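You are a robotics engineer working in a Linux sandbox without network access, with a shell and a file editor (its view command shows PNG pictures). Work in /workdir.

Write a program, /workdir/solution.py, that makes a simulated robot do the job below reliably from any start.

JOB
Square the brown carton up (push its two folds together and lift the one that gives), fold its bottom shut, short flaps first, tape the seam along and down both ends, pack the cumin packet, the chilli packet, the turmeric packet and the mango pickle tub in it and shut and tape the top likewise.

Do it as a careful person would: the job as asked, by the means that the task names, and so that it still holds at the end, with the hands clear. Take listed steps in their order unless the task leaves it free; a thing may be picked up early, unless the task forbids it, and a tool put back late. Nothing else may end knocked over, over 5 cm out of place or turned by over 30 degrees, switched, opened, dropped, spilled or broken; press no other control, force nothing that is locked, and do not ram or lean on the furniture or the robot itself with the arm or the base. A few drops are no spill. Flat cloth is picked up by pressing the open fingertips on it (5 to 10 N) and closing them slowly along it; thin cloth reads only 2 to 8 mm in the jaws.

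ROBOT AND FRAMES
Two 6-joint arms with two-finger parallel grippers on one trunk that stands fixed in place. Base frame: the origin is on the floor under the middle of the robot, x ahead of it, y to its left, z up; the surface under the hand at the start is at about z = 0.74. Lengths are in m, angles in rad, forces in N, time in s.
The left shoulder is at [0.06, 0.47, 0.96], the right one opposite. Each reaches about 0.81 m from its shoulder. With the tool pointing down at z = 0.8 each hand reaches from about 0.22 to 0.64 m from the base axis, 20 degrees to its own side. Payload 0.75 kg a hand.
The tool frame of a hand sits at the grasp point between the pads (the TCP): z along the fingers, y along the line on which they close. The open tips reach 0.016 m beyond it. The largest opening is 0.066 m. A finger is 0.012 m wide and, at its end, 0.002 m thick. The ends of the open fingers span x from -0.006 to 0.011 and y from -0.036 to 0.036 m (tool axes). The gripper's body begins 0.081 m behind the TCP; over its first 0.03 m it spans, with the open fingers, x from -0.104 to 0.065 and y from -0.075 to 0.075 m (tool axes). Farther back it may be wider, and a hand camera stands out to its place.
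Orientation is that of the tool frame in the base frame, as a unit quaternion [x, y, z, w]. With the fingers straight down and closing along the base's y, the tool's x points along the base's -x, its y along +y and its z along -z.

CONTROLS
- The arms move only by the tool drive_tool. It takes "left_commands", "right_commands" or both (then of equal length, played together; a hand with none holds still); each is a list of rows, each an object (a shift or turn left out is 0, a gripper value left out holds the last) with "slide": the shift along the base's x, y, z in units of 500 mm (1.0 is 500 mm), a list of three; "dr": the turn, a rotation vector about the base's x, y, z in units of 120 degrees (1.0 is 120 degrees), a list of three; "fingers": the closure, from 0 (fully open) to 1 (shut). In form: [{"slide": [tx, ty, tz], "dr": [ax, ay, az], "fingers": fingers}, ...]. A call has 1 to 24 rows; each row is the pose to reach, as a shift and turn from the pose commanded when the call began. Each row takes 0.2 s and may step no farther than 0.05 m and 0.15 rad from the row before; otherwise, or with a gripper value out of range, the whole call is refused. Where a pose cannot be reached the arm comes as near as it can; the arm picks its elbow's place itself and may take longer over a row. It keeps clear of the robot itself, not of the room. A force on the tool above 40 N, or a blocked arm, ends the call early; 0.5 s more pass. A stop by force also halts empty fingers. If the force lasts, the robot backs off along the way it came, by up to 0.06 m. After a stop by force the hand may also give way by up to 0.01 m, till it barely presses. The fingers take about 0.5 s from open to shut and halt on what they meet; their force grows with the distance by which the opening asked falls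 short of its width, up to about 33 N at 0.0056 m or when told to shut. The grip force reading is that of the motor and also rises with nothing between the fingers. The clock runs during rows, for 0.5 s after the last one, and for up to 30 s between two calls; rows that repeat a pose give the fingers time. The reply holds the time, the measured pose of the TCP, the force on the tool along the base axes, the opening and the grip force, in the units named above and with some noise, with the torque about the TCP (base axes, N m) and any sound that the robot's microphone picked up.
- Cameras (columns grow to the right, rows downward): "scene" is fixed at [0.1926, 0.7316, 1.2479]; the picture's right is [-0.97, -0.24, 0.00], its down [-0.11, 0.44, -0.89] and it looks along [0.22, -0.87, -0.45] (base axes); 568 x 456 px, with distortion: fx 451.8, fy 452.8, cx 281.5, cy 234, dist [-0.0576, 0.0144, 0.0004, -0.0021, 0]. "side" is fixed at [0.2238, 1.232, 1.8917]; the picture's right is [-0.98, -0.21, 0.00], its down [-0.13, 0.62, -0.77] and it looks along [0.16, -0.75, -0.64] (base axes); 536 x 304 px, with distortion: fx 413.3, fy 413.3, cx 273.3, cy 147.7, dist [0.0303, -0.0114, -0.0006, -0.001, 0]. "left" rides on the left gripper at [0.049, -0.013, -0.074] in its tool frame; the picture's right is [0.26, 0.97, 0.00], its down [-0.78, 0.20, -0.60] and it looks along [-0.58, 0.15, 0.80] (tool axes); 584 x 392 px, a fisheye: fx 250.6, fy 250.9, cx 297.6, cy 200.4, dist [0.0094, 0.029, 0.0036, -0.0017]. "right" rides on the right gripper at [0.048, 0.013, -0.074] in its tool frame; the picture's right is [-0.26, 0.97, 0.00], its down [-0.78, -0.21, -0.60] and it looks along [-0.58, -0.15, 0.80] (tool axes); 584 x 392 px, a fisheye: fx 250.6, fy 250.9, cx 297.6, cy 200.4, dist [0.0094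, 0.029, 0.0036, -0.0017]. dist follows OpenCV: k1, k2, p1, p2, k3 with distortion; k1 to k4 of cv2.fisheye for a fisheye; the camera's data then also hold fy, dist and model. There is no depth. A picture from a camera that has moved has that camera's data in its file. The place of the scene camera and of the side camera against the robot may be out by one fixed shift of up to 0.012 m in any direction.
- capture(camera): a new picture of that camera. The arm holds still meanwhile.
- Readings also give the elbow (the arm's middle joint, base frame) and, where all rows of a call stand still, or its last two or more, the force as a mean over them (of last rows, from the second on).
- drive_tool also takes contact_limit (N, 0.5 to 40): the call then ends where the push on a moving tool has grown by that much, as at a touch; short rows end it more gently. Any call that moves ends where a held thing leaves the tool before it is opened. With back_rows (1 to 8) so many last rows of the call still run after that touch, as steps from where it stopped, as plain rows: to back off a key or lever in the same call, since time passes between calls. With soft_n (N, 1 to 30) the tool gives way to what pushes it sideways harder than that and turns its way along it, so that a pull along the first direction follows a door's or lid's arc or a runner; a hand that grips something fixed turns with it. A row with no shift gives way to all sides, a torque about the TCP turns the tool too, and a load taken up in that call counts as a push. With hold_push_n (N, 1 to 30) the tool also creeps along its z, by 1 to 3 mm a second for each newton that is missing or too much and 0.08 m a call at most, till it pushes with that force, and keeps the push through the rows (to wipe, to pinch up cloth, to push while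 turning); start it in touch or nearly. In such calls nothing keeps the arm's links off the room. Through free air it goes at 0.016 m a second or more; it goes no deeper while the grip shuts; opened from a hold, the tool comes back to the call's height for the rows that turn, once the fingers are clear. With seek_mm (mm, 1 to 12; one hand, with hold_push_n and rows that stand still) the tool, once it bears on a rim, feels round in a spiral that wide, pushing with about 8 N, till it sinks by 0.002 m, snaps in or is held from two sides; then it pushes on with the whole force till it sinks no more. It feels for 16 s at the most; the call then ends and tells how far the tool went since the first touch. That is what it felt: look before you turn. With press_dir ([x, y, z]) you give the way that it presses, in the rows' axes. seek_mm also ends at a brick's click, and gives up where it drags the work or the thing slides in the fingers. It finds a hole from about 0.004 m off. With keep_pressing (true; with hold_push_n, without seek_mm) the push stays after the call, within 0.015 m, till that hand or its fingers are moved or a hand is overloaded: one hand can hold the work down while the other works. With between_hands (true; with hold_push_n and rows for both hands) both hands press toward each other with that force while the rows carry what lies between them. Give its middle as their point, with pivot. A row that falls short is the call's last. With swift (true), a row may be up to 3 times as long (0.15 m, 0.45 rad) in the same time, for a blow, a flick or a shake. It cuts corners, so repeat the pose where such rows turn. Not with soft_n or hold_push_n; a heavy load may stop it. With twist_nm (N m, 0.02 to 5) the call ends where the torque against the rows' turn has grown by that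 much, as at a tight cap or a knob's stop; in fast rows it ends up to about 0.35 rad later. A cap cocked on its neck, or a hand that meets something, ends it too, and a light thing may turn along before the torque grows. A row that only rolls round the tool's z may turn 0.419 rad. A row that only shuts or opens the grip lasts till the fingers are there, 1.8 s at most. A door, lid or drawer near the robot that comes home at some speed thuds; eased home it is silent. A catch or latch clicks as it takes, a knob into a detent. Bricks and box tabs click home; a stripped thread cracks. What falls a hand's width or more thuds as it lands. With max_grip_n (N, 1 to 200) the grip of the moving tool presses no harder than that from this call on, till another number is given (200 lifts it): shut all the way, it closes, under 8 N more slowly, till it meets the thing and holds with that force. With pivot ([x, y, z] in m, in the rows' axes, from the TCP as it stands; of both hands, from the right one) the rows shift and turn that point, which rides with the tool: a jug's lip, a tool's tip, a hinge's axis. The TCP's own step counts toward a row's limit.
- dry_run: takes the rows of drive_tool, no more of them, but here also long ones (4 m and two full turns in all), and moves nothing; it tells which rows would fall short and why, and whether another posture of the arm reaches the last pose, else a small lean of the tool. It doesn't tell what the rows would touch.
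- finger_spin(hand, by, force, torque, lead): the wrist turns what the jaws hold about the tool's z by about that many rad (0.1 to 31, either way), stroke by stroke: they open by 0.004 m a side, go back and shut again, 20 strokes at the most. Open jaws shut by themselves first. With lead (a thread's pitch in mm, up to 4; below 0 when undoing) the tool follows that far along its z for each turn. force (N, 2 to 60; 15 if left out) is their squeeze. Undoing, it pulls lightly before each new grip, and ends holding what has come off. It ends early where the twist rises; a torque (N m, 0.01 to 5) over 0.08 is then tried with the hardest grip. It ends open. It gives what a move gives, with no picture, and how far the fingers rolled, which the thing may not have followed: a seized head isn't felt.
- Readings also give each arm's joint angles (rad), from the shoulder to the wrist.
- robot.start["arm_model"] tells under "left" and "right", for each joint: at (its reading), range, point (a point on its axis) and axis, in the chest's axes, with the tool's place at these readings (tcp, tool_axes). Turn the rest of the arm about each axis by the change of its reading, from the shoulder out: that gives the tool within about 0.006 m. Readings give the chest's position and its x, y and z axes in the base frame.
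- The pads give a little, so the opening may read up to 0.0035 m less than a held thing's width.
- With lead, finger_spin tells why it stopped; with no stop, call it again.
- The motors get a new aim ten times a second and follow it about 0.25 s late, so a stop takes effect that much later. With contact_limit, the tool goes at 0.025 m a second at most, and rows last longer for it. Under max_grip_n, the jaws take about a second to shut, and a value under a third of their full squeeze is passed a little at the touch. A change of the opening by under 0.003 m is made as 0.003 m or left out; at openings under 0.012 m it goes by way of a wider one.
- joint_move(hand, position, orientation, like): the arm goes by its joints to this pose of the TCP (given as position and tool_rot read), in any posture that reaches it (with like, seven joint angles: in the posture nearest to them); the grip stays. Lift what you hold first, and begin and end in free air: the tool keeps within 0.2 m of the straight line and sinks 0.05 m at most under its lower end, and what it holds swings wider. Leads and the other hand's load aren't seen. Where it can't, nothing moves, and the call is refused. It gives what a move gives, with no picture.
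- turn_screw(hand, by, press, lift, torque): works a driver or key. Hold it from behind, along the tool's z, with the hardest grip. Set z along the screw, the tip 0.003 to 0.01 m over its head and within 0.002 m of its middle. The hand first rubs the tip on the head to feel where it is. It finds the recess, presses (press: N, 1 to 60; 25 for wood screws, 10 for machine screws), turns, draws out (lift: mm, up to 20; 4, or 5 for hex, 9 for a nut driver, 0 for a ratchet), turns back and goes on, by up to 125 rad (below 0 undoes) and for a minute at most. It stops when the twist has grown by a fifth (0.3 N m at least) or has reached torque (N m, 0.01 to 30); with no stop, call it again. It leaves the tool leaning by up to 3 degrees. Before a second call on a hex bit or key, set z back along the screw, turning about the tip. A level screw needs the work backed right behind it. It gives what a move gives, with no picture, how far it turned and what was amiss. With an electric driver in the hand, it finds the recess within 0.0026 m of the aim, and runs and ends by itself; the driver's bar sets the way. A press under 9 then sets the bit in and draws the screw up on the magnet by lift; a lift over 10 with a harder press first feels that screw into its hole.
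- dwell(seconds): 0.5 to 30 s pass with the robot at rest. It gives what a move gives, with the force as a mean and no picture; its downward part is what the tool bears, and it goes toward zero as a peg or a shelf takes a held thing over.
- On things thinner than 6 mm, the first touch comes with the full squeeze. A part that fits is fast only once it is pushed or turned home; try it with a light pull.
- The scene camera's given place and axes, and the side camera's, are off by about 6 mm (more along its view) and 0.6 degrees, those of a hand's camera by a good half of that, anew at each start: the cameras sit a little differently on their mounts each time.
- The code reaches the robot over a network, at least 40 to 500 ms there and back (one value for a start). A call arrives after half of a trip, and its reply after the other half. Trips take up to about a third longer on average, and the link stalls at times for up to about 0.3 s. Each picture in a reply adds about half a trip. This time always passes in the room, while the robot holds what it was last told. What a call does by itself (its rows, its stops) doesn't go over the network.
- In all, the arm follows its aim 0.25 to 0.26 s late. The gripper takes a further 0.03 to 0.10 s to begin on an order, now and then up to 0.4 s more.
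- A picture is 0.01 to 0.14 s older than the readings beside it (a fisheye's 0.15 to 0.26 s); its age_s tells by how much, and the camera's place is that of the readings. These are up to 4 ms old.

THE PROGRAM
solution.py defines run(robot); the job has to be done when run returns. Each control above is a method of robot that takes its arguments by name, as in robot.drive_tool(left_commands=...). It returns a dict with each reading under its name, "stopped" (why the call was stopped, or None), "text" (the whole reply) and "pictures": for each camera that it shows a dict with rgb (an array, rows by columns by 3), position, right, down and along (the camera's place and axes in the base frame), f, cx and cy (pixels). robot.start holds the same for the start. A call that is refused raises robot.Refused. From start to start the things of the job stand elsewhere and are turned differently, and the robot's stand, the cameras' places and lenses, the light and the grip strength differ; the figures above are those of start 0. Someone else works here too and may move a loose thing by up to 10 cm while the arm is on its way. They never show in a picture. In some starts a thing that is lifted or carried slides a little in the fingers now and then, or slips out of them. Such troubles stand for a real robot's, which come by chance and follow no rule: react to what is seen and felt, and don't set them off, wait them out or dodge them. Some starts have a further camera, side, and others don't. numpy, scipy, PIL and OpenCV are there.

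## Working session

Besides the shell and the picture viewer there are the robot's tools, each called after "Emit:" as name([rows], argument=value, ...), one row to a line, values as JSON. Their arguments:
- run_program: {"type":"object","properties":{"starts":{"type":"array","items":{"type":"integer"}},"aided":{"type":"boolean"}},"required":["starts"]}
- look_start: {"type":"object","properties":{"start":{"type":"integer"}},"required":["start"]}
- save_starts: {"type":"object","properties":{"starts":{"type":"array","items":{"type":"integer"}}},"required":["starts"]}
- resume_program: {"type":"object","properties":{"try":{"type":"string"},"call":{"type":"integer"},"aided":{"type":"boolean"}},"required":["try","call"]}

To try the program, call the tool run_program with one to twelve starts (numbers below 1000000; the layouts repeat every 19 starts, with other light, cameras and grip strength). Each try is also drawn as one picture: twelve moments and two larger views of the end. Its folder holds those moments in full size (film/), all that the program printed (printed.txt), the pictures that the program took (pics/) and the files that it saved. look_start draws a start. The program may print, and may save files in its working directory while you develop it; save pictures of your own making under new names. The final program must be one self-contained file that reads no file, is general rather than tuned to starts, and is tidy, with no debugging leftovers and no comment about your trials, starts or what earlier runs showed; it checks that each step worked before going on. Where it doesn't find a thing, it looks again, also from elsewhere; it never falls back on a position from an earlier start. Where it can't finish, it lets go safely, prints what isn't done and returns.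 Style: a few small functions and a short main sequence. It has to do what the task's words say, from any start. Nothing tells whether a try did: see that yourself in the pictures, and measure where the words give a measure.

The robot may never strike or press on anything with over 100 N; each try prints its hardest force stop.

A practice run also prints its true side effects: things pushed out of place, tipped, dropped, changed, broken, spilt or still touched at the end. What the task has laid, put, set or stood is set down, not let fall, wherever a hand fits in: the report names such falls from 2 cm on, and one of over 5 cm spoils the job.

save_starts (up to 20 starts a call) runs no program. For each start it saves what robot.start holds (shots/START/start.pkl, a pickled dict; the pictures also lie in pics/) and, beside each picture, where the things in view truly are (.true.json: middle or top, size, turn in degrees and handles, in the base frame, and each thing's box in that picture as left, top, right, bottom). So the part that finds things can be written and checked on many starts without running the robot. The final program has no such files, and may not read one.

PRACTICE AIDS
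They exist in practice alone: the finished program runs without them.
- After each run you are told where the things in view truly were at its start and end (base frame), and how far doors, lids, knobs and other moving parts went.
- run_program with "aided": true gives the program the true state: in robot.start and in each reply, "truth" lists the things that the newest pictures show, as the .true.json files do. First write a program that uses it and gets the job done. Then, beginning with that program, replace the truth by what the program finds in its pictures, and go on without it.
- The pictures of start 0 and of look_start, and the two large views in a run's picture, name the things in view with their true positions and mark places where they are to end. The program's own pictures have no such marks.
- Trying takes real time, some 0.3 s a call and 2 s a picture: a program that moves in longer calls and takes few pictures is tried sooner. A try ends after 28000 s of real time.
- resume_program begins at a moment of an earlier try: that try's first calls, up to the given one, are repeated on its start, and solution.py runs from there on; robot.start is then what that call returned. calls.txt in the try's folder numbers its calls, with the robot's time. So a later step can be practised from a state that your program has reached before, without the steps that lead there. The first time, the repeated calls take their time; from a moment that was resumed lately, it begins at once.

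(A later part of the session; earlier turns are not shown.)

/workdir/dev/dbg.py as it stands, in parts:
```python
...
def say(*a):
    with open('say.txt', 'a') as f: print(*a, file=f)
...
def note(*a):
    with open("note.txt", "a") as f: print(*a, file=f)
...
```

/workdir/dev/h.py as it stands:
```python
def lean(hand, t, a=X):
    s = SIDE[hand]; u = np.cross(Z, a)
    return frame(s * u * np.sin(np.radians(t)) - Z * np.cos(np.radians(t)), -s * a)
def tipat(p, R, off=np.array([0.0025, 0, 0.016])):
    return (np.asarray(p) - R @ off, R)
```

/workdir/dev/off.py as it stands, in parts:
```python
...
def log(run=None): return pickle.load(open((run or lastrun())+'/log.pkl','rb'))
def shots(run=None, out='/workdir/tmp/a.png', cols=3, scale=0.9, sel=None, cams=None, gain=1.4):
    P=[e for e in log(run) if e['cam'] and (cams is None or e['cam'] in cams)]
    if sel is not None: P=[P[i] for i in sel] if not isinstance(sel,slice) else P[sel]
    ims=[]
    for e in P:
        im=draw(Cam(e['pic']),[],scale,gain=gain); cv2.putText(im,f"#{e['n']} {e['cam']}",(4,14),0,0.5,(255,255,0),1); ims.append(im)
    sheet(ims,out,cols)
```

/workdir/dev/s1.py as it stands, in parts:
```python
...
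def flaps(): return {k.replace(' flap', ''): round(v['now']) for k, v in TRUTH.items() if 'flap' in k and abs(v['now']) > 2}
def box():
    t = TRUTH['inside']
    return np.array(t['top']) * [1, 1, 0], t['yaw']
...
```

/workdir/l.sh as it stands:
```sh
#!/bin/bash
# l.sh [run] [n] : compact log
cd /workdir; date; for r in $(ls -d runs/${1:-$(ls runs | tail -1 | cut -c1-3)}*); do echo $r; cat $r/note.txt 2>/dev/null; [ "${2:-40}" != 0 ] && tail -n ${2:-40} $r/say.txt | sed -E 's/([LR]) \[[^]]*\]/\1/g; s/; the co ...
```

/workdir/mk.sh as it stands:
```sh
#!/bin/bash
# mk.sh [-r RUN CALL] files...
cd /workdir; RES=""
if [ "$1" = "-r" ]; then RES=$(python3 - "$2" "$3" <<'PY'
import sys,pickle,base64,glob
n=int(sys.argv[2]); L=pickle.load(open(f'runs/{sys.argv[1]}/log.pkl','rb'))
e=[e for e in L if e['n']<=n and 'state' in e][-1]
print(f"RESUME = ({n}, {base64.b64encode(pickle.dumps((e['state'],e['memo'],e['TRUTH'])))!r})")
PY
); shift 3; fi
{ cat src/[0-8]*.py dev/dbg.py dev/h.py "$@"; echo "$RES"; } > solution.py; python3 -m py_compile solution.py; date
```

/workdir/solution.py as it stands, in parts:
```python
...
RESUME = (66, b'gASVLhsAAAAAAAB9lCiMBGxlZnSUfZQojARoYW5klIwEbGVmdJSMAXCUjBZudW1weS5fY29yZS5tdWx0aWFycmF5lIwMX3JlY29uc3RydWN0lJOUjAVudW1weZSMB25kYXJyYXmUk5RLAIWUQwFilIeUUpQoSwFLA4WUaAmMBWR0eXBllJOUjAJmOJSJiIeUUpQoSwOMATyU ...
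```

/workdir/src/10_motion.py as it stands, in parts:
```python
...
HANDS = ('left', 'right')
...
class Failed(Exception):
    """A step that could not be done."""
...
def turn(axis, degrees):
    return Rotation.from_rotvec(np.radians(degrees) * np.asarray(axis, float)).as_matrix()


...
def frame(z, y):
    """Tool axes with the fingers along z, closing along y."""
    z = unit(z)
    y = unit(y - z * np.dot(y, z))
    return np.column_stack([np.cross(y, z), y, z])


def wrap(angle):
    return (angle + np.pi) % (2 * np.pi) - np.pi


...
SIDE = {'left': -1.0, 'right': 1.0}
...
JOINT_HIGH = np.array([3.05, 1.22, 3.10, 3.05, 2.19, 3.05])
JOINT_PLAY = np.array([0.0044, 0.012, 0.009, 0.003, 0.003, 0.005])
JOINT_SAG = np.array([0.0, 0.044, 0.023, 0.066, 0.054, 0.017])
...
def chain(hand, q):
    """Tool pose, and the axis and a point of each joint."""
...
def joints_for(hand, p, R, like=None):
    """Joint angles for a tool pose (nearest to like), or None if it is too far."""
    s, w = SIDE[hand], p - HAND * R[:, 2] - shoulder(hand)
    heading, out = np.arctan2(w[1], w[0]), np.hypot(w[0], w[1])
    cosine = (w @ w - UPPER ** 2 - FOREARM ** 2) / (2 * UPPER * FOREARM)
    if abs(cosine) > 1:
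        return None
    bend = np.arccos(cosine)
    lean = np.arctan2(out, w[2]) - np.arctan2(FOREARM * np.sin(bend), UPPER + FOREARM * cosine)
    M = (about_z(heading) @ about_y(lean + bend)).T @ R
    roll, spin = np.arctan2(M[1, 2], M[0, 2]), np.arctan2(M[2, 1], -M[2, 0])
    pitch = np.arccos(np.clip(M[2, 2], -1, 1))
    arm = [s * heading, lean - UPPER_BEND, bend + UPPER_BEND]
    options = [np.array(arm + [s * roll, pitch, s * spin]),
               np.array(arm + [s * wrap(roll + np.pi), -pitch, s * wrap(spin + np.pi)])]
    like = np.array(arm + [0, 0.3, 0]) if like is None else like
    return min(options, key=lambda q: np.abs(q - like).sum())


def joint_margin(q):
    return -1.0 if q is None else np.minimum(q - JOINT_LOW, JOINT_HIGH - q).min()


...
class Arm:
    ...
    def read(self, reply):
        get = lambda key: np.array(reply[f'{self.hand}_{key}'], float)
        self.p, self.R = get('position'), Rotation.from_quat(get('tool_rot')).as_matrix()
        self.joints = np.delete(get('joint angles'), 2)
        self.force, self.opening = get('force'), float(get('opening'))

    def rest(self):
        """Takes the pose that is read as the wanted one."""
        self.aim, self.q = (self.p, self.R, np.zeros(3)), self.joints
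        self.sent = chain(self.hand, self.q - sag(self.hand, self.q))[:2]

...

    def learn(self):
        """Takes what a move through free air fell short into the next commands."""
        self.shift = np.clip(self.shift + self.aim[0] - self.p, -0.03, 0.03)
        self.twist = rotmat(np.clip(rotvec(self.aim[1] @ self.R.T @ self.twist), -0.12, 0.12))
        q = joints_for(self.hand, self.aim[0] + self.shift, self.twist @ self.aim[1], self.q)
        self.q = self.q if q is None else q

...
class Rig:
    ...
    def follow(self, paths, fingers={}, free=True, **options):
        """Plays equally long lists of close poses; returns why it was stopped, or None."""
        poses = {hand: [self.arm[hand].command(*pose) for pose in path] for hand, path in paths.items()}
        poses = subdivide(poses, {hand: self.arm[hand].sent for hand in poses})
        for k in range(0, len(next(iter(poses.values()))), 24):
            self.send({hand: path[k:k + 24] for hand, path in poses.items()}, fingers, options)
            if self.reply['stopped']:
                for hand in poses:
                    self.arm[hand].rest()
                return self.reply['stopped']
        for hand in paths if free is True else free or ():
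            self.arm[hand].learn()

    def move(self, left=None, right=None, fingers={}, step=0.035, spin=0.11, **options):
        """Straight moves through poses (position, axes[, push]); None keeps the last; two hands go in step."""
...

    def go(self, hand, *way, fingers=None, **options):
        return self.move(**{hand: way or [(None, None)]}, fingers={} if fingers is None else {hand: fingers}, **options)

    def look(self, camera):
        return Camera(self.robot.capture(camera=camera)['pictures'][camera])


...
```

```bash
cd /workdir; ./l.sh 025 30; ./l.sh 023 30; python3 - <<'E'
import json
d=json.load(open('shots/4/pics/000_scene.true.json'))
for t in d['things']: print({k:v for k,v in t.items() if k!='box'})
E
```

```text
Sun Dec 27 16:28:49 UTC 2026
runs/025_start4
long {'left bottom': 70, 'right bottom': 54, 'front bottom': 2} {'left bottom': 70, 'right bottom': 54}
#68 155s L e[0,-1,-2] 1d F[-5,8,-3] o46 R e[1,-0,-2] 0d F[-4,-3,-3] o0 C [0.257, 0.117, 0.866] -104 90 lbf=69.7 lw=88.3 rbf=54.3 
#69 156s L e[0,1,-0] 1d F[0,-0,3] o46 C [0.257, 0.117, 0.866] -104 90 lbf=69.7 lw=88.3 rbf=54.3 
#70 158s L e[2,1,-1] 0d F[1,-1,4] o2 C [0.254, 0.118, 0.866] -102 90 lbf=69.6 lw=87.6 rbf=54.2 
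#71 162s L e[-2,-2,1] 0d F[-9,10,-3] o2 C [0.337, 0.047, 0.871] -179 89 fbf=-2.1 lbf=69.6 lw=87.4 rbf=54.2 
#72 163s L e[0,-3,1] 1d F[-0,-0,1] o46 C [0.339, 0.046, 0.866] -179 90 lbf=69.5 lw=87.2 rbf=54.0 
#73 164s L e[-0,-3,-1] 0d F[-7,10,-5] o46 C [0.339, 0.046, 0.866] -179 90 lbf=69.5 lw=87.2 rbf=54.0 
(array([ 0.341, -0.031,  0.   ]), -179.0)
#74 168s L e[-1,2,3] 1d F[-0,-2,3] o0 R e[0,0,-0] 0d F[-9,-3,-2] o0 C [0.339, 0.046, 0.866] -179 90 lbf=69.5 lw=87.2 rbf=54.0 
#75 170s L e[3,0,-2] 0d F[1,-0,5] o0 R e[1,-2,0] 0d F[2,0,4] o0 C [0.339, 0.046, 0.866] -179 90 lbf=69.5 lw=87.2 rbf=54.0 
#76 171s L e[6,6,-0] 1d F[-6,14,0] o0 R e[5,-6,-2] 1d F[-8,-13,-1] o0 C [0.338, 0.048, 0.867] -180 90 bbf=3.4 fbf=5.5 lbf=69.5 lw=89.2 rbf=54.0 
#77 173s L e[47,40,-5] 6d F[-6,33,1] o0 R e[30,-34,-10] 5d F[-11,-36,-1] o0 C [0.353, 0.054, 0.867] 174 90 bbf=3.5 fbf=5.5 lbf=69.5 lw=89.2 rbf=54.1 
#78 174s L e[65,60,22] 8d F[7,-4,0] o0 R e[33,-47,10] 5d F[6,4,-3] o0 C [0.377, 0.06, 0.866] 166 90 bbf=1.8 fbf=2.5 lbf=69.5 lw=89.0 rbf=54.1 stopped in row 4 (left hand): the arm was blocked (hand on something outside)
#80 180s L e[75,10,-21] 10d F[6,-3,1] o0 R e[26,14,-30] 5d F[4,1,-0] o0 C [0.392, 0.067, 0.866] 158 90 fbf=1.9 lbf=69.6 lw=89.1 rbf=54.1 stopped in row 7 (left hand): the arm was blocked (hand on something outside)
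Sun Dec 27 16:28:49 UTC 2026
runs/023_start4
quick {'left bottom': 82, 'right bottom': 81} {'left bottom': 41, 'right bottom': 40}
6 s {'left bottom': 82, 'right bottom': 83} {'left bottom': 48, 'right bottom': 48}
left 6 s {'left bottom': 48, 'right bottom': 48}
20 s {'left bottom': 83, 'right bottom': 83} {'left bottom': 48, 'right bottom': 48}
over {'left bottom': 133, 'right bottom': 100, 'front top': 3, 'front bottom': -3} {'left bottom': 70, 'right bottom': 54, 'front top': 3}
#51 79s L e[-1,-1,3] 1d F[1,-2,-7] o0 R e[-0,1,-0] 0d F[6,5,-6] o0 C [0.261, 0.087, 0.866] -97 90 lw=96.7 
#52 84s L e[-2,1,-1] 1d F[9,-2,-0] o0 R e[1,-1,1] 0d F[8,8,-2] o0 C [0.261, 0.087, 0.866] -97 90 lw=96.7 
#53 87s L e[7,2,2] 1d F[-6,9,4] o0 R e[9,-4,5] 1d F[-5,-12,1] o0 C [0.261, 0.107, 0.866] -102 90 lbf=81.8 lw=92.5 rbf=80.8 
#54 90s L e[0,-1,-1] 0d F[8,-5,-2] o0 R e[-0,-0,1] 0d F[6,9,-1] o0 C [0.257, 0.109, 0.866] -102 90 lbf=40.6 lw=92.5 rbf=40.1 
#55 93s L e[5,2,1] 1d F[-5,7,2] o0 R e[5,-1,3] 1d F[-6,-13,2] o0 C [0.26, 0.109, 0.866] -103 90 lbf=82.1 lw=90.9 rbf=82.9 
#57 102s L e[-1,-1,-1] 0d F[7,-6,-2] o0 R e[0,0,-0] 0d F[6,10,-1] o0 C [0.257, 0.109, 0.866] -103 90 lbf=47.5 lw=90.0 rbf=48.0 
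#59 112s L e[5,1,1] 1d F[-5,7,2] o0 R e[4,-1,4] 0d F[-5,-13,1] o0 C [0.258, 0.109, 0.866] -103 90 lbf=82.5 lw=89.8 rbf=82.9 
#61 135s L e[-0,-0,-1] 0d F[9,-4,-1] o0 R e[0,1,-0] 0d F[7,9,-1] o0 C [0.256, 0.11, 0.866] -103 90 lbf=48.3 lw=89.2 rbf=48.5 
#62 138s L e[5,1,2] 1d F[-6,8,1] o0 R e[4,-2,4] 0d F[-7,-13,3] o0 C [0.257, 0.11, 0.866] -103 90 lbf=81.7 lw=89.2 rbf=82.7 
#63 140s L e[-1,-3,1] 1d F[2,-2,6] o0 R e[9,8,35] 5d F[-1,-4,22] o0 C [0.257, 0.112, 0.866] -102 90 fbf=-3.4 ftf=3.4 lbf=132.7 lw=87.4 rbf=100.4 
#64 142s L e[1,-1,1] 0d F[7,-7,-1] o0 R e[-0,1,2] 1d F[6,13,0] o0 C [0.257, 0.117, 0.866] -104 90 lbf=83.4 lw=88.3 rbf=84.0 
#65 144s L e[-1,-0,-1] 0d F[8,-4,-1] o0 R e[-0,0,-1] 0d F[7,9,-2] o0 C [0.257, 0.117, 0.866] -104 90 lbf=69.7 lw=88.3 rbf=54.3 
{'name': 'brown carton', 'centre': [0.324, 0.039, 0.742], 'size': [0.21, 0.101, 0.004], 'yaw': -80.0, 'tilt': 0, 'foot_top_z': [0.74, 0.743]}
{'name': 'cumin packet', 'centre': [0.566, 0.149, 0.758], 'size': [0.048, 0.085, 0.036], 'yaw': -139.0, 'tilt': 0, 'foot_top_z': [0.74, 0.776]}
{'name': 'brown carton inside', 'top': [0.28, 0.032, 0.818], 'size': [0.198, 0.138], 'yaw': -80.0}
{'name': 'chilli packet', 'centre': [0.566, 0.027, 0.758], 'size': [0.048, 0.085, 0.036], 'yaw': -84.0, 'tilt': 0, 'foot_top_z': [0.74, 0.776]}
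{'name': 'turmeric packet', 'centre': [0.535, -0.048, 0.758], 'size': [0.048, 0.085, 0.036], 'yaw': -87.0, 'tilt': 0, 'foot_top_z': [0.74, 0.776]}
{'name': 'mango pickle tub', 'centre': [0.61, -0.126, 0.774], 'size': [0.052, 0.052, 0.068], 'yaw': 177.0, 'tilt': 0, 'foot_top_z': [0.74, 0.808]}
{'name': 'brown carton back wall', 'centre': [0.349, -0.108, 0.751], 'moves': 'turns', 'axis': [-0.99, -0.17, 0.0], 'pivot': [0.367, -0.212, 0.749], 'now': 178.0, 'shut_open': [90.0, 0.0]}
{'name': 'brown carton back bottom flap', 'centre': [0.261, -0.123, 0.751], 'handles': [[0.238, -0.162, 0.751]], 'moves': 'turns', 'axis': [0.17, -0.99, 0.0], 'pivot': [0.299, -0.117, 0.751], 'now': 0.0, 'shut_open': [90.0, 0.0]}
{'name': 'brown carton back top flap', 'centre': [0.437, -0.093, 0.751], 'handles': [[0.466, -0.088, 0.751]], 'moves': 'turns', 'axis': [-0.17, 0.99, 0.0], 'pivot': [0.399, -0.1, 0.751], 'now': 0.0, 'shut_open': [90.0, 0.0]}
{'name': 'brown carton front bottom flap', 'centre': [0.236, 0.024, 0.742], 'handles': [[0.201, 0.053, 0.742]], 'moves': 'turns', 'axis': [-0.17, 0.99, 0.0], 'pivot': [0.274, 0.031, 0.742], 'now': 0.0, 'shut_open': [90.0, 0.0]}
{'name': 'brown carton left wall', 'centre': [0.319, 0.069, 0.748], 'moves': 'turns', 'axis': [-0.99, -0.17, 0.0], 'pivot': [0.331, -0.005, 0.749], 'now': 2.0, 'shut_open': [90.0, 0.0]}
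{'name': 'brown carton left bottom flap', 'centre': [0.235, 0.055, 0.748], 'handles': [[0.21, 0.026, 0.749]], 'moves': 'turns', 'axis': [0.17, -0.98, 0.03], 'pivot': [0.272, 0.061, 0.748], 'now': 0.0, 'shut_open': [90.0, 0.0]}
{'name': 'brown carton front top flap', 'centre': [0.411, 0.054, 0.742], 'handles': [[0.441, 0.059, 0.742]], 'moves': 'turns', 'axis': [0.17, -0.99, 0.0], 'pivot': [0.374, 0.048, 0.742], 'now': 0.0, 'shut_open': [90.0, 0.0]}
{'name': 'blue tape gun', 'centre': [0.453, -0.262, 0.769], 'size': [0.307, 0.125, 0.058], 'yaw': -3.0, 'tilt': 0, 'foot_top_z': [0.74, 0.798], 'handles': [[0.359, -0.274, 0.769]]}
{'name': 'brown carton left top flap', 'centre': [0.402, 0.083, 0.748], 'handles': [[0.432, 0.088, 0.748]], 'moves': 'turns', 'axis': [-0.17, 0.98, -0.03], 'pivot': [0.365, 0.077, 0.748], 'now': 0.0, 'shut_open': [90.0, 0.0]}
```

View /workdir/start0/pics/000_scene.png

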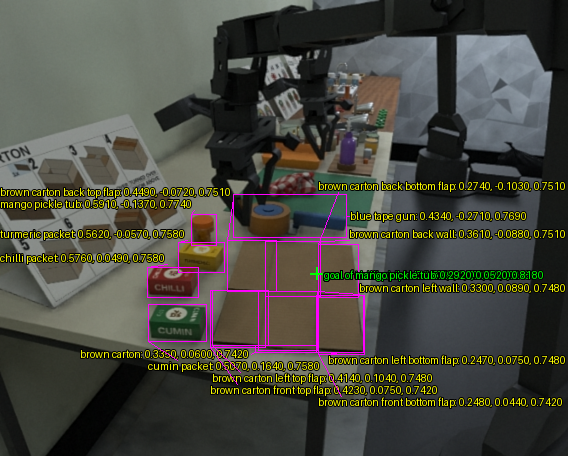

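```bash
cd /workdir; cat > dev/s2.py <<'E'
def touching(R, point, normal, w=0.0):
    """pose whose fingertips touch the plane through point from the side of normal"""
    C = np.array([[x, y, 0.0] for x in (-0.0075, 0.0075) for y in (-w / 2 - 0.003, w / 2 + 0.003)]) @ R.T
    return tipat(point - normal * (C @ normal).min(), R)
def axes_of(yaw, near):
    s = turn(Z, yaw) @ X
    return s * np.sign(s @ near)
def short_flaps(rig, rim, most=125, hold=3):
    c, yaw = box(); s = axes_of(yaw, Y); a = np.cross(s, Z)
    def pose(h, angle, off=0.0, radius=0.048):
        inward = s * SIDE[h]; f = np.radians(angle)
        along, normal = Z * np.cos(f) + inward * np.sin(f), Z * np.sin(f) - inward * np.cos(f)
        t = np.radians(np.interp(angle, [0, 45, 125], [42, 36, 22]))
        R = turn(s, -12) @ frame(inward * np.sin(t) - Z * np.cos(t), s)
        return touching(R, c + Z * (rim - 0.004) - inward * 0.105 + a * 0.02 + along * radius + normal * (0.002 + off), normal)
    go = lambda L, **k: rig.move(*[[pose(h, *l) for l in L] for h in HANDS], **k)
    go([(0, 0.04, 0.06)], fingers={'left': 1, 'right': 1})
    go([(0, 0.015)])
    go([(an,) for an in np.arange(5, most + 1, 15)], free=False, step=0.013)
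    rig.robot.dwell(seconds=hold); held = flaps()
    go([(105,), (85,), (68, 0.004), (60, 0.03), (60, 0.07)], free=False, step=0.02)
    note('short', held, flaps(), box())
def first_long(rig, rim):
    c, yaw = box(); s = axes_of(yaw, Y); a = np.cross(s, Z); c = c + Z * rim
    hold = lambda z: [tipat(c + a * 0.028 + Z * z, turn(s, 4) @ frame(-Z, s))]
    hinge = c - a * 0.075
    def pinch(angle, depth):
        Q = turn(s, angle)
        return tipat(hinge + Q @ Z * 0.058 - s * (0.101 - depth), Q @ frame(s, a))
    rig.move(hold(0.12), [pinch(0, -0.06)], fingers={'left': 0, 'right': 0.45})
    rig.move(hold(0.045), [pinch(0, -0.02)])
    rig.move(hold(-0.014), None, free=False, step=0.01); say(flaps())
    rig.go('right', pinch(0, 0.018), step=0.015)
    rig.go('right', fingers=1, free=False)
    rig.look('scene')
    rig.go('right', pinch(15, 0.018), pinch(30, 0.018), pinch(45, 0.018), free=False, spin=0.09)
    rig.move(hold(0.11), None, free=False)
    rig.go('right', pinch(60, 0.018), pinch(76, 0.018), free=False, spin=0.09)
    rig.robot.dwell(seconds=3); held = flaps()
    rig.go('right', pinch(60, 0.018), pinch(45, 0.018), free=False)
    rig.go('right', fingers=0.7, free=False)
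    rig.go('right', pinch(45, -0.05), free=False)
    note('first', held, flaps(), box())
E
cat > dev/e13.py <<'E'
def trial(rig):
    BOTH[0] = True
    say({k: (v['pivot'], v['centre']) for k, v in TRUTH.items() if 'bottom' in k})
    short_flaps(rig, 0.916)
    first_long(rig, 0.916)
    rig.look('scene')
E
./mk.sh -r 022_start4 50 dev/h2.py dev/s1.py dev/s2.py dev/e13.py; ls runs/022_start4; python3 - <<'E'
exec(open('/workdir/dev/off.py').read())
s=Y;a=X
for h in HANDS:
  inward=s*SIDE[h];t=np.radians(30);print((turn(s,-12)@frame(inward*np.sin(t)-Z*np.cos(t),s)).round(2))
print(frame(s,a), turn(s,30)@Z, turn(s,4)@-Z)
E
```

```text
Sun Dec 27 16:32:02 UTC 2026
calls.txt
film
film.png
log.pkl
note.txt
pics
printed.txt
say.txt
solution.py
[[-0.98  0.1   0.18]
 [ 0.    0.87 -0.5 ]
 [-0.21 -0.49 -0.85]]
[[-0.98 -0.1   0.18]
 [ 0.    0.87  0.5 ]
 [-0.21  0.49 -0.85]]
[[0. 1. 0.]
 [0. 0. 1.]
 [1. 0. 0.]] [0.5   0.    0.866] [-0.0698  0.     -0.9976]
```

```bash
cd /workdir; sed -i 's/Q @ frame(s, a))/Q @ frame(s, -a))/' dev/s2.py; ./mk.sh -r 022_start4 50 dev/h2.py dev/s1.py dev/s2.py dev/e13.py; head -3 runs/022_start4/calls.txt
```

```text
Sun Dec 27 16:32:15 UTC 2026
1 4.1 s drive_tool
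2 5.1 s drive_tool
3 6.3 s drive_tool
```

Emit:
resume_program(try="022_start4", call=50, aided=true)

```text
start 4: the program ran to its end; ended at 93 s after 6 calls; force stops 0; side effects: none; picture: runs/026_start4/film.png
truly, at the start (base frame, m): brown carton middle [0.324, 0.039, 0.742], turned -80.0 degrees; cumin packet middle [0.566, 0.149, 0.758], turned -139.0 degrees; brown carton inside top [0.28, 0.032, 0.818], turned -80.0 degrees; chilli packet middle [0.566, 0.027, 0.758], turned -84.0 degrees; turmeric packet middle [0.535, -0.048, 0.758], turned -87.0 degrees; mango pickle tub middle [0.61, -0.126, 0.774], turned 177.0 degrees; brown carton back wall middle [0.349, -0.108, 0.751], turned to 178.0 degrees (shut 90.0, open 0.0); brown carton back bottom flap middle [0.261, -0.123, 0.751], turned to 0.0 degrees (shut 90.0, open 0.0); brown carton back top flap middle [0.437, -0.093, 0.751], turned to 0.0 degrees (shut 90.0, open 0.0); brown carton front bottom flap middle [0.236, 0.024, 0.742], turned to 0.0 degrees (shut 90.0, open 0.0); brown carton left wall middle [0.319, 0.069, 0.748], turned to 2.0 degrees (shut 90.0, open 0.0); brown carton left bottom flap middle [0.235, 0.055, 0.748], turned to 0.0 degrees (shut 90.0, open 0.0); brown carton front top flap middle [0.411, 0.054, 0.742], turned to 0.0 degrees (shut 90.0, open 0.0); blue tape gun middle [0.453, -0.262, 0.769], turned -3.0 degrees; brown carton left top flap middle [0.402, 0.083, 0.748], turned to 0.0 degrees (shut 90.0, open 0.0)
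truly, at the end (base frame, m): brown carton middle [0.259, 0.094, 0.866], turned -98.0 degrees; cumin packet middle [0.566, 0.149, 0.758], turned -139.0 degrees; brown carton inside top [0.335, 0.083, 0.911], turned -98.0 degrees; chilli packet middle [0.566, 0.027, 0.758], turned -84.0 degrees; turmeric packet middle [0.535, -0.048, 0.758], turned -87.0 degrees; mango pickle tub middle [0.61, -0.126, 0.774], turned 177.0 degrees; brown carton right bottom flap middle [0.326, 0.01, 0.931], turned to 62.2 degrees (shut 90.0, open 0.0); brown carton left bottom flap middle [0.345, 0.155, 0.931], turned to 62.7 degrees (shut 90.0, open 0.0); brown carton back bottom flap middle [0.412, 0.071, 0.955], turned to 0.0 degrees (shut 90.0, open 0.0); brown carton front bottom flap middle [0.26, 0.094, 0.955], turned to 0.2 degrees (shut 90.0, open 0.0); brown carton right wall middle [0.321, -0.024, 0.866], turned to 89.3 degrees (shut 90.0, open 0.0); brown carton left wall middle [0.35, 0.188, 0.866], turned to 89.3 degrees (shut 90.0, open 0.0); brown carton back wall middle [0.412, 0.071, 0.866], turned to 90.7 degrees (shut 90.0, open 0.0); brown carton right top flap middle [0.321, -0.023, 0.782], turned to -0.0 degrees (shut 90.0, open 0.0); brown carton left top flap middle [0.35, 0.188, 0.782], turned to 0.0 degrees (shut 90.0, open 0.0); brown carton back top flap middle [0.412, 0.071, 0.778], turned to -0.6 degrees (shut 90.0, open 0.0)
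truly, parts that move: brown carton back wall turns from 90 (shut) to 0 (open) degrees: 178 at the start, 83.3 to 178 on the way, 90.7 at the end; brown carton back bottom flap turns from 90 (shut) to 0 (open) degrees: 0 at the start, 0 to 0 on the way, 0 at the end; brown carton back top flap turns from 90 (shut) to 0 (open) degrees: 0 at the start, -1.7 to 0 on the way, -0.6 at the end; brown carton front bottom flap turns from 90 (shut) to 0 (open) degrees: 0 at the start, 0 to 0.2 on the way, 0.2 at the end; brown carton left wall turns from 90 (shut) to 0 (open) degrees: 2 at the start, 2 to 96.7 on the way, 89.3 at the end; brown carton left bottom flap turns from 90 (shut) to 0 (open) degrees: 0 at the start, 0 to 110.2 on the way, 62.7 at the end; brown carton front top flap turns from 90 (shut) to 0 (open) degrees: 0 at the start, 0 to 1.5 on the way, 1.5 at the end; brown carton left top flap turns from 90 (shut) to 0 (open) degrees: 0 at the start, 0 to 0 on the way, 0 at the end
d].command(*pose) for pose in path] for hand, path in paths.items()}
                    ~~~~~~~~~~~~~~~~~~~~~~^^^^^^^
  File "solution.py", line 145, in command
    raise Failed(f'the {self.hand} hand cannot reach {np.round(p, 3)}')
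<run_path>.Failed: the left hand cannot reach [0.364 0.049 1.051]
```

```bash
cd /workdir; ./l.sh; python3 -c "exec(open('dev/off.py').read()); shots(scale=1.2,cols=2)"
```

```text
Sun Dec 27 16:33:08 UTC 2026
runs/026_start4
short {'left bottom': 110, 'right bottom': 109} {'left bottom': 63, 'right bottom': 62} (array([0.335, 0.083, 0.   ]), -98.0)
{'left bottom flap': ([0.352, 0.192, 0.913], [0.352, 0.192, 0.951]), 'right bottom flap': ([0.324, -0.02, 0.913], [0.324, -0.019, 0.951]), 'back bottom flap': ([0.415, 0.085, 0.917], [0.415, 0.085, 0.955]), 'front bottom
#51 80s L e[-1,-1,3] 1d F[0,0,-6] o0 R e[-0,2,2] 1d F[0,0,-6] o0 C [0.261, 0.087, 0.866] -97 90 lw=96.7 
#52 81s L e[0,0,-3] 1d F[-3,2,2] o0 R e[1,-2,-3] 1d F[-4,-7,-2] o0 C [0.261, 0.087, 0.866] -97 90 lw=96.7 
#53 84s L e[2,-1,3] 1d F[-0,1,6] o0 R e[4,2,6] 1d F[-5,-8,2] o0 C [0.258, 0.094, 0.866] -98 90 btf=-1.7 lbf=109.9 lw=89.3 rbf=109.0 
#55 90s L e[-1,1,3] 0d F[0,1,-5] o0 R e[0,1,3] 1d F[6,10,1] o0 C [0.259, 0.094, 0.866] -98 90 lbf=62.7 lw=89.3 rbf=62.2 
#56 92s L e[2,64,-22] 22d F[-6,6,-4] o66 R e[66,30,25] 58d F[6,8,-1] o36 C [0.259, 0.094, 0.866] -98 90 lbf=62.7 lw=89.3 rbf=62.2 right hand out of reach, approached as far as the arm can: row 6 (row 6: the arm can't tak
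Traceback (most recent call last):
  File "solution.py", line 327, in run
    try: trial(rig)
         ~~~~~^^^^^
  File "solution.py", line 512, in trial
    first_long(rig, 0.916)
    ~~~~~~~~~~^^^^^^^^^^^^
  File "solution.py", line 495, in first_long
    rig.move(hold(0.045), [pinch(0, -0.02)])
    ~~~~~~~~^^^^^^^^^^^^^^^^^^^^^^^^^^^^^^^^
  File "solution.py", line 211, in move
    return self.follow(paths, fingers, **options)
           ~~~~~~~~~~~^^^^^^^^^^^^^^^^^^^^^^^^^^^
  File "solution.py", line 301, in _logged
    out = _follow(s, paths, fingers, free, **options)
  File "solution.py", line 187, in follow
    poses = {hand: [self.arm[hand].command(*pose) for pose in path] for hand, path in paths.items()}
                    ~~~~~~~~~~~~~~~~~~~~~~^^^^^^^
  File "solution.py", line 145, in command
    raise Failed(f'the {self.hand} hand cannot reach {np.round(p, 3)}')
<run_path>.Failed: the left hand cannot reach [0.364 0.049 1.051]
Traceback (most recent call last):
  File "<string>", line 1, in <module>
    exec(open('dev/off.py').read()); shots(scale=1.2,cols=2)
                                     ~~~~~^^^^^^^^^^^^^^^^^^
  File "<string>", line 58, in shots
  File "<string>", line 17, in sheet
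ValueError: max() iterable argument is empty
```

```bash
cd /workdir; grep '#56' runs/026_start4/say.txt | cut -c1-600; python3 - <<'E'
exec(open('/workdir/dev/off.py').read())
L=log('runs/026_start4')
print(L[-1]['o']['text'][:1500])
for e in L[-2:]: print(e['o']['right_joint angles'], e['o']['left_joint angles'])
E
```

```text
#56 92s L [0.366,0.079,1.052] e[2,64,-22] 22d F[-6,6,-4] o66 R [0.236,-0.082,0.976] e[66,30,25] 58d F[6,8,-1] o36 C [0.259, 0.094, 0.866] -98 90 lbf=62.7 lw=89.3 rbf=62.2 right hand out of reach, approached as far as the arm can: row 6 (row 6: the arm can't take that pose from this posture; short by 0.003 m and 0.035 rad)
time_s: 92.4
left_position: [0.3687, 0.1424, 1.0297]
left_tool_rot: [0.078, 0.981, -0.175, 0.035]
left_force: [-6.5, 5.8, -3.9]
left_ft_torque: [-0.12, -0.09, -0.12]
left_opening: 0.066
left_gripper_force: 0.0
left_joint angles: [0.709, 0.129, 0.0, 1.552, 0.258, 1.203, 0.489]
left_elbow: [0.134, 0.4061, 1.2502]
right_position: [0.3019, -0.0517, 1.0017]
right_tool_rot: [-0.174, 0.858, 0.377, 0.302]
right_force: [6.4, 7.6, -1.4]
right_ft_torque: [0.01, 0.19, 0.07]
right_opening: 0.036
right_gripper_force: 0.1
right_joint angles: [1.019, -0.01, 0.0, 2.115, 1.127, 0.072, -0.471]
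right_elbow: [0.089, -0.4221, 1.2611]
right hand out of reach, approached as far as the arm can: row 6 (row 6: the arm can't take that pose from this posture; short by 0.003 m and 0.035 rad)
left joints allow a turn about the tool's z of: [3.491, -2.443]
right joints allow a turn about the tool's z of: [3.84, -2.618]
chest position: [-0.0, -0.0, 0.96]
chest axes: [[1.0, 0.0, 0.0], [0.0, 1.0, 0.0], [0.0, 0.0, 1.0]]
[0.958, 0.188, 0.0, 1.595, 0.145, 0.759, 0.948] [0.543, -0.04, 0.0, 1.892, 0.565, 0.932, 0.099]
[1.019, -0.01, 0.0, 2.115, 1.127, 0.072, -0.471] [0.709, 0.129, 0.0, 1.552, 0.258, 1.203, 0.489]
```

```bash
cd /workdir; python3 - <<'E'
s=open('src/10_motion.py').read()
s=s.replace("""            if self.reply['stopped']:
                for hand in poses:
                    self.arm[hand].rest()
                return self.reply['stopped']
""","""            if self.reply['stopped'] or 'out of reach' in self.reply['text']:
                for hand in poses:
                    self.arm[hand].rest()
                return self.reply['stopped'] or 'out of reach'
""")
s=s.replace("""    def go(self, hand, *way""","""    def travel(self, left=None, right=None, fingers={}, **options):
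        \"\"\"Like move, but along straight lines of the joints: for changes of posture in free air.\"\"\"
        ways = {hand: way for hand, way in zip(HANDS, (left, right)) if way}
        last = {hand: self.arm[hand].q for hand in ways}
        paths = {hand: [] for hand in ways}
        for k in range(max(map(len, ways.values()))):
            goal = {hand: self.arm[hand].posture(*way[min(k, len(way) - 1)][:2], last[hand]) for hand, way in ways.items()}
            count = max(1, *(int(np.ceil((np.abs(goal[hand] - last[hand]) / JOINT_STEP).max())) for hand in ways))
            for hand in ways:
                paths[hand] += [self.arm[hand].pose_at(q) for q in np.linspace(last[hand], goal[hand], count + 1)[1:]]
            last = goal
        return self.follow(paths, fingers, **options)

    def go(self, hand, *way""")
s=s.replace("""    def learn(self):""","""    def posture(self, p, R, like):
        q = joints_for(self.hand, p + self.shift, self.twist @ R, like)
        if q is not None and joint_margin(q) < 0:
            q = other_wrist(q)
        if joint_margin(q) < 0:
            raise Failed(f'the {self.hand} hand cannot reach {np.round(p, 3)}')
        return q

    def pose_at(self, q):
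        p, R = chain(self.hand, q)[:2]
        return p - self.shift, self.twist.T @ R, np.zeros(3)

    def learn(self):""")
s=s.replace("""    options = [np.array(arm + [s * roll, pitch, s * spin]),
               np.array(arm + [s * wrap(roll + np.pi), -pitch, s * wrap(spin + np.pi)])]
    like = np.array(arm + [0, 0.3, 0]) if like is None else like
    return min(options, key=lambda q: np.abs(q - like).sum())
""","""    q = np.array(arm + [s * roll, pitch, s * spin])
    like = np.array(arm + [0, 0.3, 0]) if like is None else like
    return min((q, other_wrist(q)), key=lambda q: np.abs(q - like).sum())


def other_wrist(q):
    return np.array([*q[:3], wrap(q[3] + np.pi), -q[4], wrap(q[5] + np.pi)])
""")
s=s.replace("JOINT_PLAY =","JOINT_STEP = np.array([0.08, 0.09, 0.1, 0.14, 0.13, 0.14])\nJOINT_PLAY =",1)
open('src/10_motion.py','w').write(s)
E
cat > dev/fake.py <<'E'
# offline dry run of solution.py from its RESUME state: checks joints, prints margins
import sys, pickle, base64, os, numpy as np
os.chdir('/workdir/tmp')
src = open('/workdir/solution.py').read(); G = {}; exec(compile(src, 'solution.py', 'exec'), G)
from scipy.spatial.transform import Rotation
HANDS = G['HANDS']
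class Fake:
    Refused = ValueError
    def __init__(s, start): s.start = start; s.o = dict(start); s.o.pop('truth', None); s.n = 0; s.rig = None
    def out(s):
        for h, a in s.rig.arm.items():
            s.o[h + '_position'] = a.aim[0]; s.o[h + '_tool_rot'] = Rotation.from_matrix(a.aim[1]).as_quat(); s.o[h + '_joint angles'] = np.insert(a.q, 2, 0)
        return dict(s.o, stopped=None, text='')
    def drive_tool(s, **k):
        s.o['time_s'] += 0.7 + 0.2 * len(k.get('left_commands') or k.get('right_commands')); return s.out()
    def dwell(s, seconds): s.o['time_s'] += seconds; return s.out()
    def capture(s, camera): return dict(s.out(), pictures=pickle.load(open('/workdir/shots/0/start.pkl', 'rb'))['pictures'])
run, call = sys.argv[1], int(sys.argv[2])
L = pickle.load(open(f'/workdir/runs/{run}/log.pkl', 'rb'))
F = Fake(dict([e for e in L if e['n'] <= call][-1]['o']))
Rig, Arm = G['Rig'], G['Arm']; init = Rig.__init__
def ini(s, r): init(s, r); F.rig = s
Rig.__init__ = ini
Q = {h: [] for h in HANDS}; cmd = Arm.command
def c2(s, *a):
    q0 = s.q; o = cmd(s, *a); Q[s.hand].append((s.q, np.abs(s.q - q0).max())); return o
Arm.command = c2
fol = Rig.follow
def f2(s, paths, *a, **k):
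    for h in Q: Q[h].clear()
    o = fol(s, paths, *a, **k); line = f"#{G['NCALL'][0]} {F.o['time_s']:.0f}s"; bad = False
    for h in paths:
        q = np.array([x[0] for x in Q[h]]); m = min(G['joint_margin'](x) for x in q); d = max(x[1] for x in Q[h])
        line += f" {h[0]} m{m:.2f} d{d:.2f} {np.round(q[-1], 1).tolist()}"; bad |= m < 0.1 or d > 0.3
    if bad or len(sys.argv) > 3: print(line, '<<<' * bad)
    return o
Rig.follow = f2; G['say'] = lambda *a: None; G['note'] = lambda *a: None
G['run'](F); print('end', F.o['time_s'])
E
sed -i 's/    rig.move(hold(0.12), \[pinch(0, -0.06)\], fingers/    rig.travel(hold(0.09), [pinch(0, -0.07)], fingers/; s/hold(0.11)/hold(0.09)/; s/most=125/most=138/; s/np.arange(5, most + 1, 15)/np.linspace(5, most, 10)/' dev/s2.py;  ./mk.sh -r 022_start4 50 dev/h2.py dev/s1.py dev/s2.py dev/e13.py; python3 dev/fake.py 022_start4 50 v
```

```text
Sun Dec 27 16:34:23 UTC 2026Traceback (most recent call last):
  File "/workdir/dev/fake.py", line 38, in <module>
    G['run'](F); print('end', F.o['time_s'])
    ~~~~~~~~^^^
  File "solution.py", line 348, in run
    rig = Rig(Spy(robot))
  File "/workdir/dev/fake.py", line 22, in ini
    def ini(s, r): init(s, r); F.rig = s
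                   ~~~~^^^^^^
  File "solution.py", line 182, in __init__
    self.arm = {hand: Arm(hand, robot.start) for hand in HANDS}
                      ~~~^^^^^^^^^^^^^^^^^^^
  File "solution.py", line 128, in __init__
    self.read(reply)
    ~~~~~~~~~^^^^^^^
  File "solution.py", line 135, in read
    self.p, self.R = get('position'), Rotation.from_quat(get('tool_rot')).as_matrix()
                     ~~~^^^^^^^^^^^^
  File "solution.py", line 134, in <lambda>
    get = lambda key: np.array(reply[f'{self.hand}_{key}'], float)
                               ~~~~~^^^^^^^^^^^^^^^^^^^^^^
KeyError: 'left_position'
```

```bash
cd /workdir; sed -i "s/if e\['n'\] <= call\]/if e['n'] <= call and 'left_position' in e['o']]/" dev/fake.py; python3 dev/fake.py 022_start4 50 v
```

```text
, fingers, **options)
           ~~~~~~~~~~~^^^^^^^^^^^^^^^^^^^^^^^^^^^
  File "/workdir/dev/fake.py", line 35, in f2
    if bad or len(sys.argv) > 3: print(line, '<<<' * bad)
                                             ~~~~~~^~~~~
TypeError: can't multiply sequence by non-int of type 'numpy.bool'

end 79.60000000000001
```

```bash
cd /workdir; sed -i "s/'<<<' \* bad/'<<<' * int(bad)/" dev/fake.py; python3 dev/fake.py 022_start4 50 v
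```

```text
#51 80s l m0.64 d0.11 [0.3, -0.0, 2.1, 0.9, 1.0, -0.4] r m0.59 d0.29 [0.8, 0.0, 2.0, 0.6, 0.5, 0.4] 
#52 81s l m1.04 d0.08 [0.4, -0.0, 2.1, 0.9, 0.9, -0.3] r m1.09 d0.08 [0.9, 0.1, 1.9, 0.6, 0.4, 0.5] 
#53 83s l m1.03 d0.09 [0.7, 0.2, 2.0, 0.4, 0.6, 0.3] r m0.73 d0.12 [1.0, 0.5, 1.5, -0.0, 0.7, 1.1] 
#55 89s l m1.05 d0.09 [0.5, -0.0, 1.9, 0.6, 0.9, 0.1] r m0.75 d0.06 [1.0, 0.2, 1.6, 0.2, 0.7, 0.9] 
#56 93s l m0.42 d0.07 [0.9, 0.6, 0.8, 0.0, 1.8, 0.8] r m0.55 d0.12 [0.8, 0.1, 2.5, -0.7, -1.2, 0.3] 
#57 94s l m0.50 d0.10 [0.9, 0.6, 1.0, 0.0, 1.6, 0.8] r m0.63 d0.08 [0.9, 0.2, 2.4, -0.6, -1.1, 0.3] 
#58 96s l m0.61 d0.03 [0.9, 0.6, 1.2, 0.0, 1.4, 0.8] 
#59 97s r m0.72 d0.04 [1.0, 0.3, 2.3, -0.5, -1.1, 0.3] 
#60 98s r m0.77 d0.00 [1.0, 0.3, 2.3, -0.5, -1.1, 0.3] 
#62 100s r m0.72 d0.10 [0.9, 0.4, 2.2, -0.6, -1.1, 1.1] 
#63 102s l m0.42 d0.14 [0.9, 0.6, 0.8, 0.0, 1.8, 0.8] 
#64 104s r m0.66 d0.09 [0.8, 0.5, 2.1, -0.7, -1.2, 1.6] 
#66 109s r m0.67 d0.09 [0.9, 0.4, 2.2, -0.6, -1.1, 1.1] 
#67 110s r m0.72 d0.00 [0.9, 0.4, 2.2, -0.6, -1.1, 1.1] 
#68 111s r m0.59 d0.11 [0.7, 0.3, 2.4, -0.8, -1.2, 1.1] 
end 110.80000000000003
```

Emit:
resume_program(try="022_start4", call=50, aided=true)

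```text
start 4: the program ran to its end; ended at 114 s after 19 calls; force stops 0; side effects: none; picture: runs/027_start4/film.png
truly, at the start (base frame, m): brown carton middle [0.324, 0.039, 0.742], turned -80.0 degrees; cumin packet middle [0.566, 0.149, 0.758], turned -139.0 degrees; brown carton inside top [0.28, 0.032, 0.818], turned -80.0 degrees; chilli packet middle [0.566, 0.027, 0.758], turned -84.0 degrees; turmeric packet middle [0.535, -0.048, 0.758], turned -87.0 degrees; mango pickle tub middle [0.61, -0.126, 0.774], turned 177.0 degrees; brown carton back wall middle [0.349, -0.108, 0.751], turned to 178.0 degrees (shut 90.0, open 0.0); brown carton back bottom flap middle [0.261, -0.123, 0.751], turned to 0.0 degrees (shut 90.0, open 0.0); brown carton back top flap middle [0.437, -0.093, 0.751], turned to 0.0 degrees (shut 90.0, open 0.0); brown carton front bottom flap middle [0.236, 0.024, 0.742], turned to 0.0 degrees (shut 90.0, open 0.0); brown carton left wall middle [0.319, 0.069, 0.748], turned to 2.0 degrees (shut 90.0, open 0.0); brown carton left bottom flap middle [0.235, 0.055, 0.748], turned to 0.0 degrees (shut 90.0, open 0.0); brown carton front top flap middle [0.411, 0.054, 0.742], turned to 0.0 degrees (shut 90.0, open 0.0); blue tape gun middle [0.453, -0.262, 0.769], turned -3.0 degrees; brown carton left top flap middle [0.402, 0.083, 0.748], turned to 0.0 degrees (shut 90.0, open 0.0)
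truly, at the end (base frame, m): brown carton middle [0.245, 0.121, 0.866], turned -105.0 degrees; cumin packet middle [0.566, 0.149, 0.758], turned -139.0 degrees; brown carton inside top [0.319, 0.1, 0.911], turned -105.0 degrees; chilli packet middle [0.566, 0.027, 0.758], turned -84.0 degrees; turmeric packet middle [0.535, -0.048, 0.758], turned -87.0 degrees; mango pickle tub middle [0.61, -0.126, 0.774], turned 177.0 degrees; brown carton back bottom flap middle [0.392, 0.073, 0.955], turned to 0.0 degrees (shut 90.0, open 0.0); brown carton front bottom flap middle [0.269, 0.114, 0.947], turned to 38.8 degrees (shut 90.0, open 0.0); brown carton right bottom flap middle [0.302, 0.03, 0.918], turned to 82.8 degrees (shut 90.0, open 0.0); brown carton right wall middle [0.29, -0.006, 0.866], turned to 87.4 degrees (shut 90.0, open 0.0); brown carton left bottom flap middle [0.335, 0.164, 0.914], turned to 88.5 degrees (shut 90.0, open 0.0); brown carton back wall middle [0.392, 0.073, 0.866], turned to 92.6 degrees (shut 90.0, open 0.0); brown carton left wall middle [0.347, 0.2, 0.866], turned to 87.4 degrees (shut 90.0, open 0.0); brown carton right top flap middle [0.29, -0.006, 0.782], turned to -0.0 degrees (shut 90.0, open 0.0); brown carton back top flap middle [0.391, 0.073, 0.778], turned to 0.5 degrees (shut 90.0, open 0.0); brown carton front top flap middle [0.246, 0.12, 0.778], turned to 1.3 degrees (shut 90.0, open 0.0)
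truly, parts that move: brown carton back wall turns from 90 (shut) to 0 (open) degrees: 178 at the start, 83.3 to 178 on the way, 92.6 at the end; brown carton back bottom flap turns from 90 (shut) to 0 (open) degrees: 0 at the start, 0 to 0 on the way, 0 at the end; brown carton back top flap turns from 90 (shut) to 0 (open) degrees: 0 at the start, -1.7 to 0.5 on the way, 0.5 at the end; brown carton front bottom flap turns from 90 (shut) to 0 (open) degrees: 0 at the start, 0 to 72.5 on the way, 38.8 at the end; brown carton left wall turns from 90 (shut) to 0 (open) degrees: 2 at the start, 2 to 96.7 on the way, 87.4 at the end; brown carton left bottom flap turns from 90 (shut) to 0 (open) degrees: 0 at the start, 0 to 125.5 on the way, 88.5 at the end; brown carton front top flap turns from 90 (shut) to 0 (open) degrees: 0 at the start, 0 to 2 on the way, 1.3 at the end; brown carton left top flap turns from 90 (shut) to 0 (open) degrees: 0 at the start, 0 to 0 on the way, 0 at the end
```

```bash
cd /workdir; ./l.sh; python3 -c "exec(open('dev/off.py').read()); shots(scale=1.2,cols=2)"
```

```text
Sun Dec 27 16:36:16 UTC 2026
runs/027_start4
short {'left bottom': 126, 'right bottom': 118} {'left bottom': 72, 'right bottom': 67} (array([0.334, 0.083, 0.   ]), -97.0)
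first {'left bottom': 89, 'right bottom': 88, 'front bottom': 72} {'left bottom': 88, 'right bottom': 83, 'front bottom': 39} (array([0.319, 0.1  , 0.   ]), -105.0)
{'left bottom flap': ([0.352, 0.192, 0.913], [0.352, 0.192, 0.951]), 'right bottom flap': ([0.324, -0.02, 0.913], [0.324, -0.019, 0.951]), 'back bottom flap': ([0.415, 0.085, 0.917], [0.415, 0.085, 0.955]), 'front bottom
#51 80s L e[-0,-0,3] 1d F[0,1,-6] o0 R e[1,1,2] 0d F[0,0,-6] o0 C [0.261, 0.087, 0.866] -97 90 lw=96.7 
#52 81s L e[2,-2,-2] 0d F[-2,2,2] o0 R e[0,-1,-3] 0d F[-6,-6,-1] o0 C [0.261, 0.087, 0.866] -97 90 lw=96.7 
#53 84s L e[-1,-1,2] 0d F[0,-2,7] o0 R e[5,2,9] 1d F[6,10,2] o0 C [0.257, 0.092, 0.866] -97 90 btf=-1.7 lbf=124.3 lw=89.1 rbf=116.8 
#55 90s L e[-3,2,1] 0d F[0,0,-5] o0 R e[-0,-0,3] 0d F[6,10,1] o0 C [0.258, 0.092, 0.866] -97 90 lbf=71.9 lw=89.0 rbf=67.4 
#56 94s L e[-2,2,-0] 0d F[-9,12,-4] o66 R e[1,-1,3] 1d F[3,4,-2] o36 C [0.258, 0.092, 0.866] -97 90 ftf=2.0 lbf=71.9 lw=89.0 rbf=67.4 
#57 95s L e[0,0,0] 0d F[10,-12,2] o66 R e[-1,2,-5] 1d F[-3,-7,3] o36 C [0.258, 0.092, 0.866] -97 90 ftf=2.0 lbf=71.9 lw=89.0 rbf=67.4 
#58 97s L e[-1,-2,2] 1d F[1,-2,6] o66 R e[0,3,-4] 1d F[-3,-6,3] o36 C [0.258, 0.093, 0.866] -97 90 ftf=1.7 lbf=93.2 lw=88.6 rbf=96.5 
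{'left bottom': 93, 'right bottom': 96}
#59 98s L e[-2,-2,-0] 0d F[3,-3,5] o66 R e[0,-0,2] 1d F[-5,-7,2] o36 C [0.264, 0.106, 0.866] -101 90 lbf=90.3 lw=87.4 rbf=98.8 
#60 100s L e[-4,-3,-1] 1d F[1,-2,4] o66 R e[4,-0,2] 1d F[-3,-8,3] o2 C [0.257, 0.108, 0.866] -104 90 lbf=90.6 lw=89.4 rbf=99.1 
#62 102s L e[-4,-3,-1] 1d F[-1,0,4] o66 R e[5,-2,2] 1d F[-5,-6,4] o3 C [0.258, 0.113, 0.867] -105 90 fbf=41.0 lbf=89.7 lw=88.0 rbf=99.7 
#63 104s L e[-4,-3,-2] 1d F[-7,8,-4] o66 R e[5,-2,2] 1d F[-4,-5,5] o3 C [0.256, 0.113, 0.868] -105 91 fbf=42.1 lbf=88.2 lw=88.0 rbf=84.1 
#64 106s L e[-4,-3,-1] 1d F[-8,9,-4] o66 R e[2,-1,3] 1d F[-5,-5,4] o2 C [0.245, 0.117, 0.875] -104 93 fbf=72.1 lbf=89.2 lw=87.4 rbf=87.7 
#66 112s L e[-3,-3,-1] 1d F[-5,6,-3] o66 R e[-1,-1,1] 0d F[6,6,-1] o2 C [0.248, 0.119, 0.873] -106 91 fbf=45.6 lbf=88.6 lw=87.5 rbf=84.2 
#67 113s L e[-3,-3,-1] 1d F[-6,6,-4] o66 R e[-1,-1,1] 0d F[4,6,-5] o20 C [0.245, 0.121, 0.866] -105 90 fbf=38.8 lbf=88.5 lw=87.4 rbf=82.8 
#68 114s L e[-3,-3,-1] 1d F[-5,6,-3] o66 R e[2,-1,0] 0d F[5,5,-6] o20 C [0.245, 0.121, 0.866] -105 90 fbf=38.8 lbf=88.5 lw=87.4 rbf=82.8 
```

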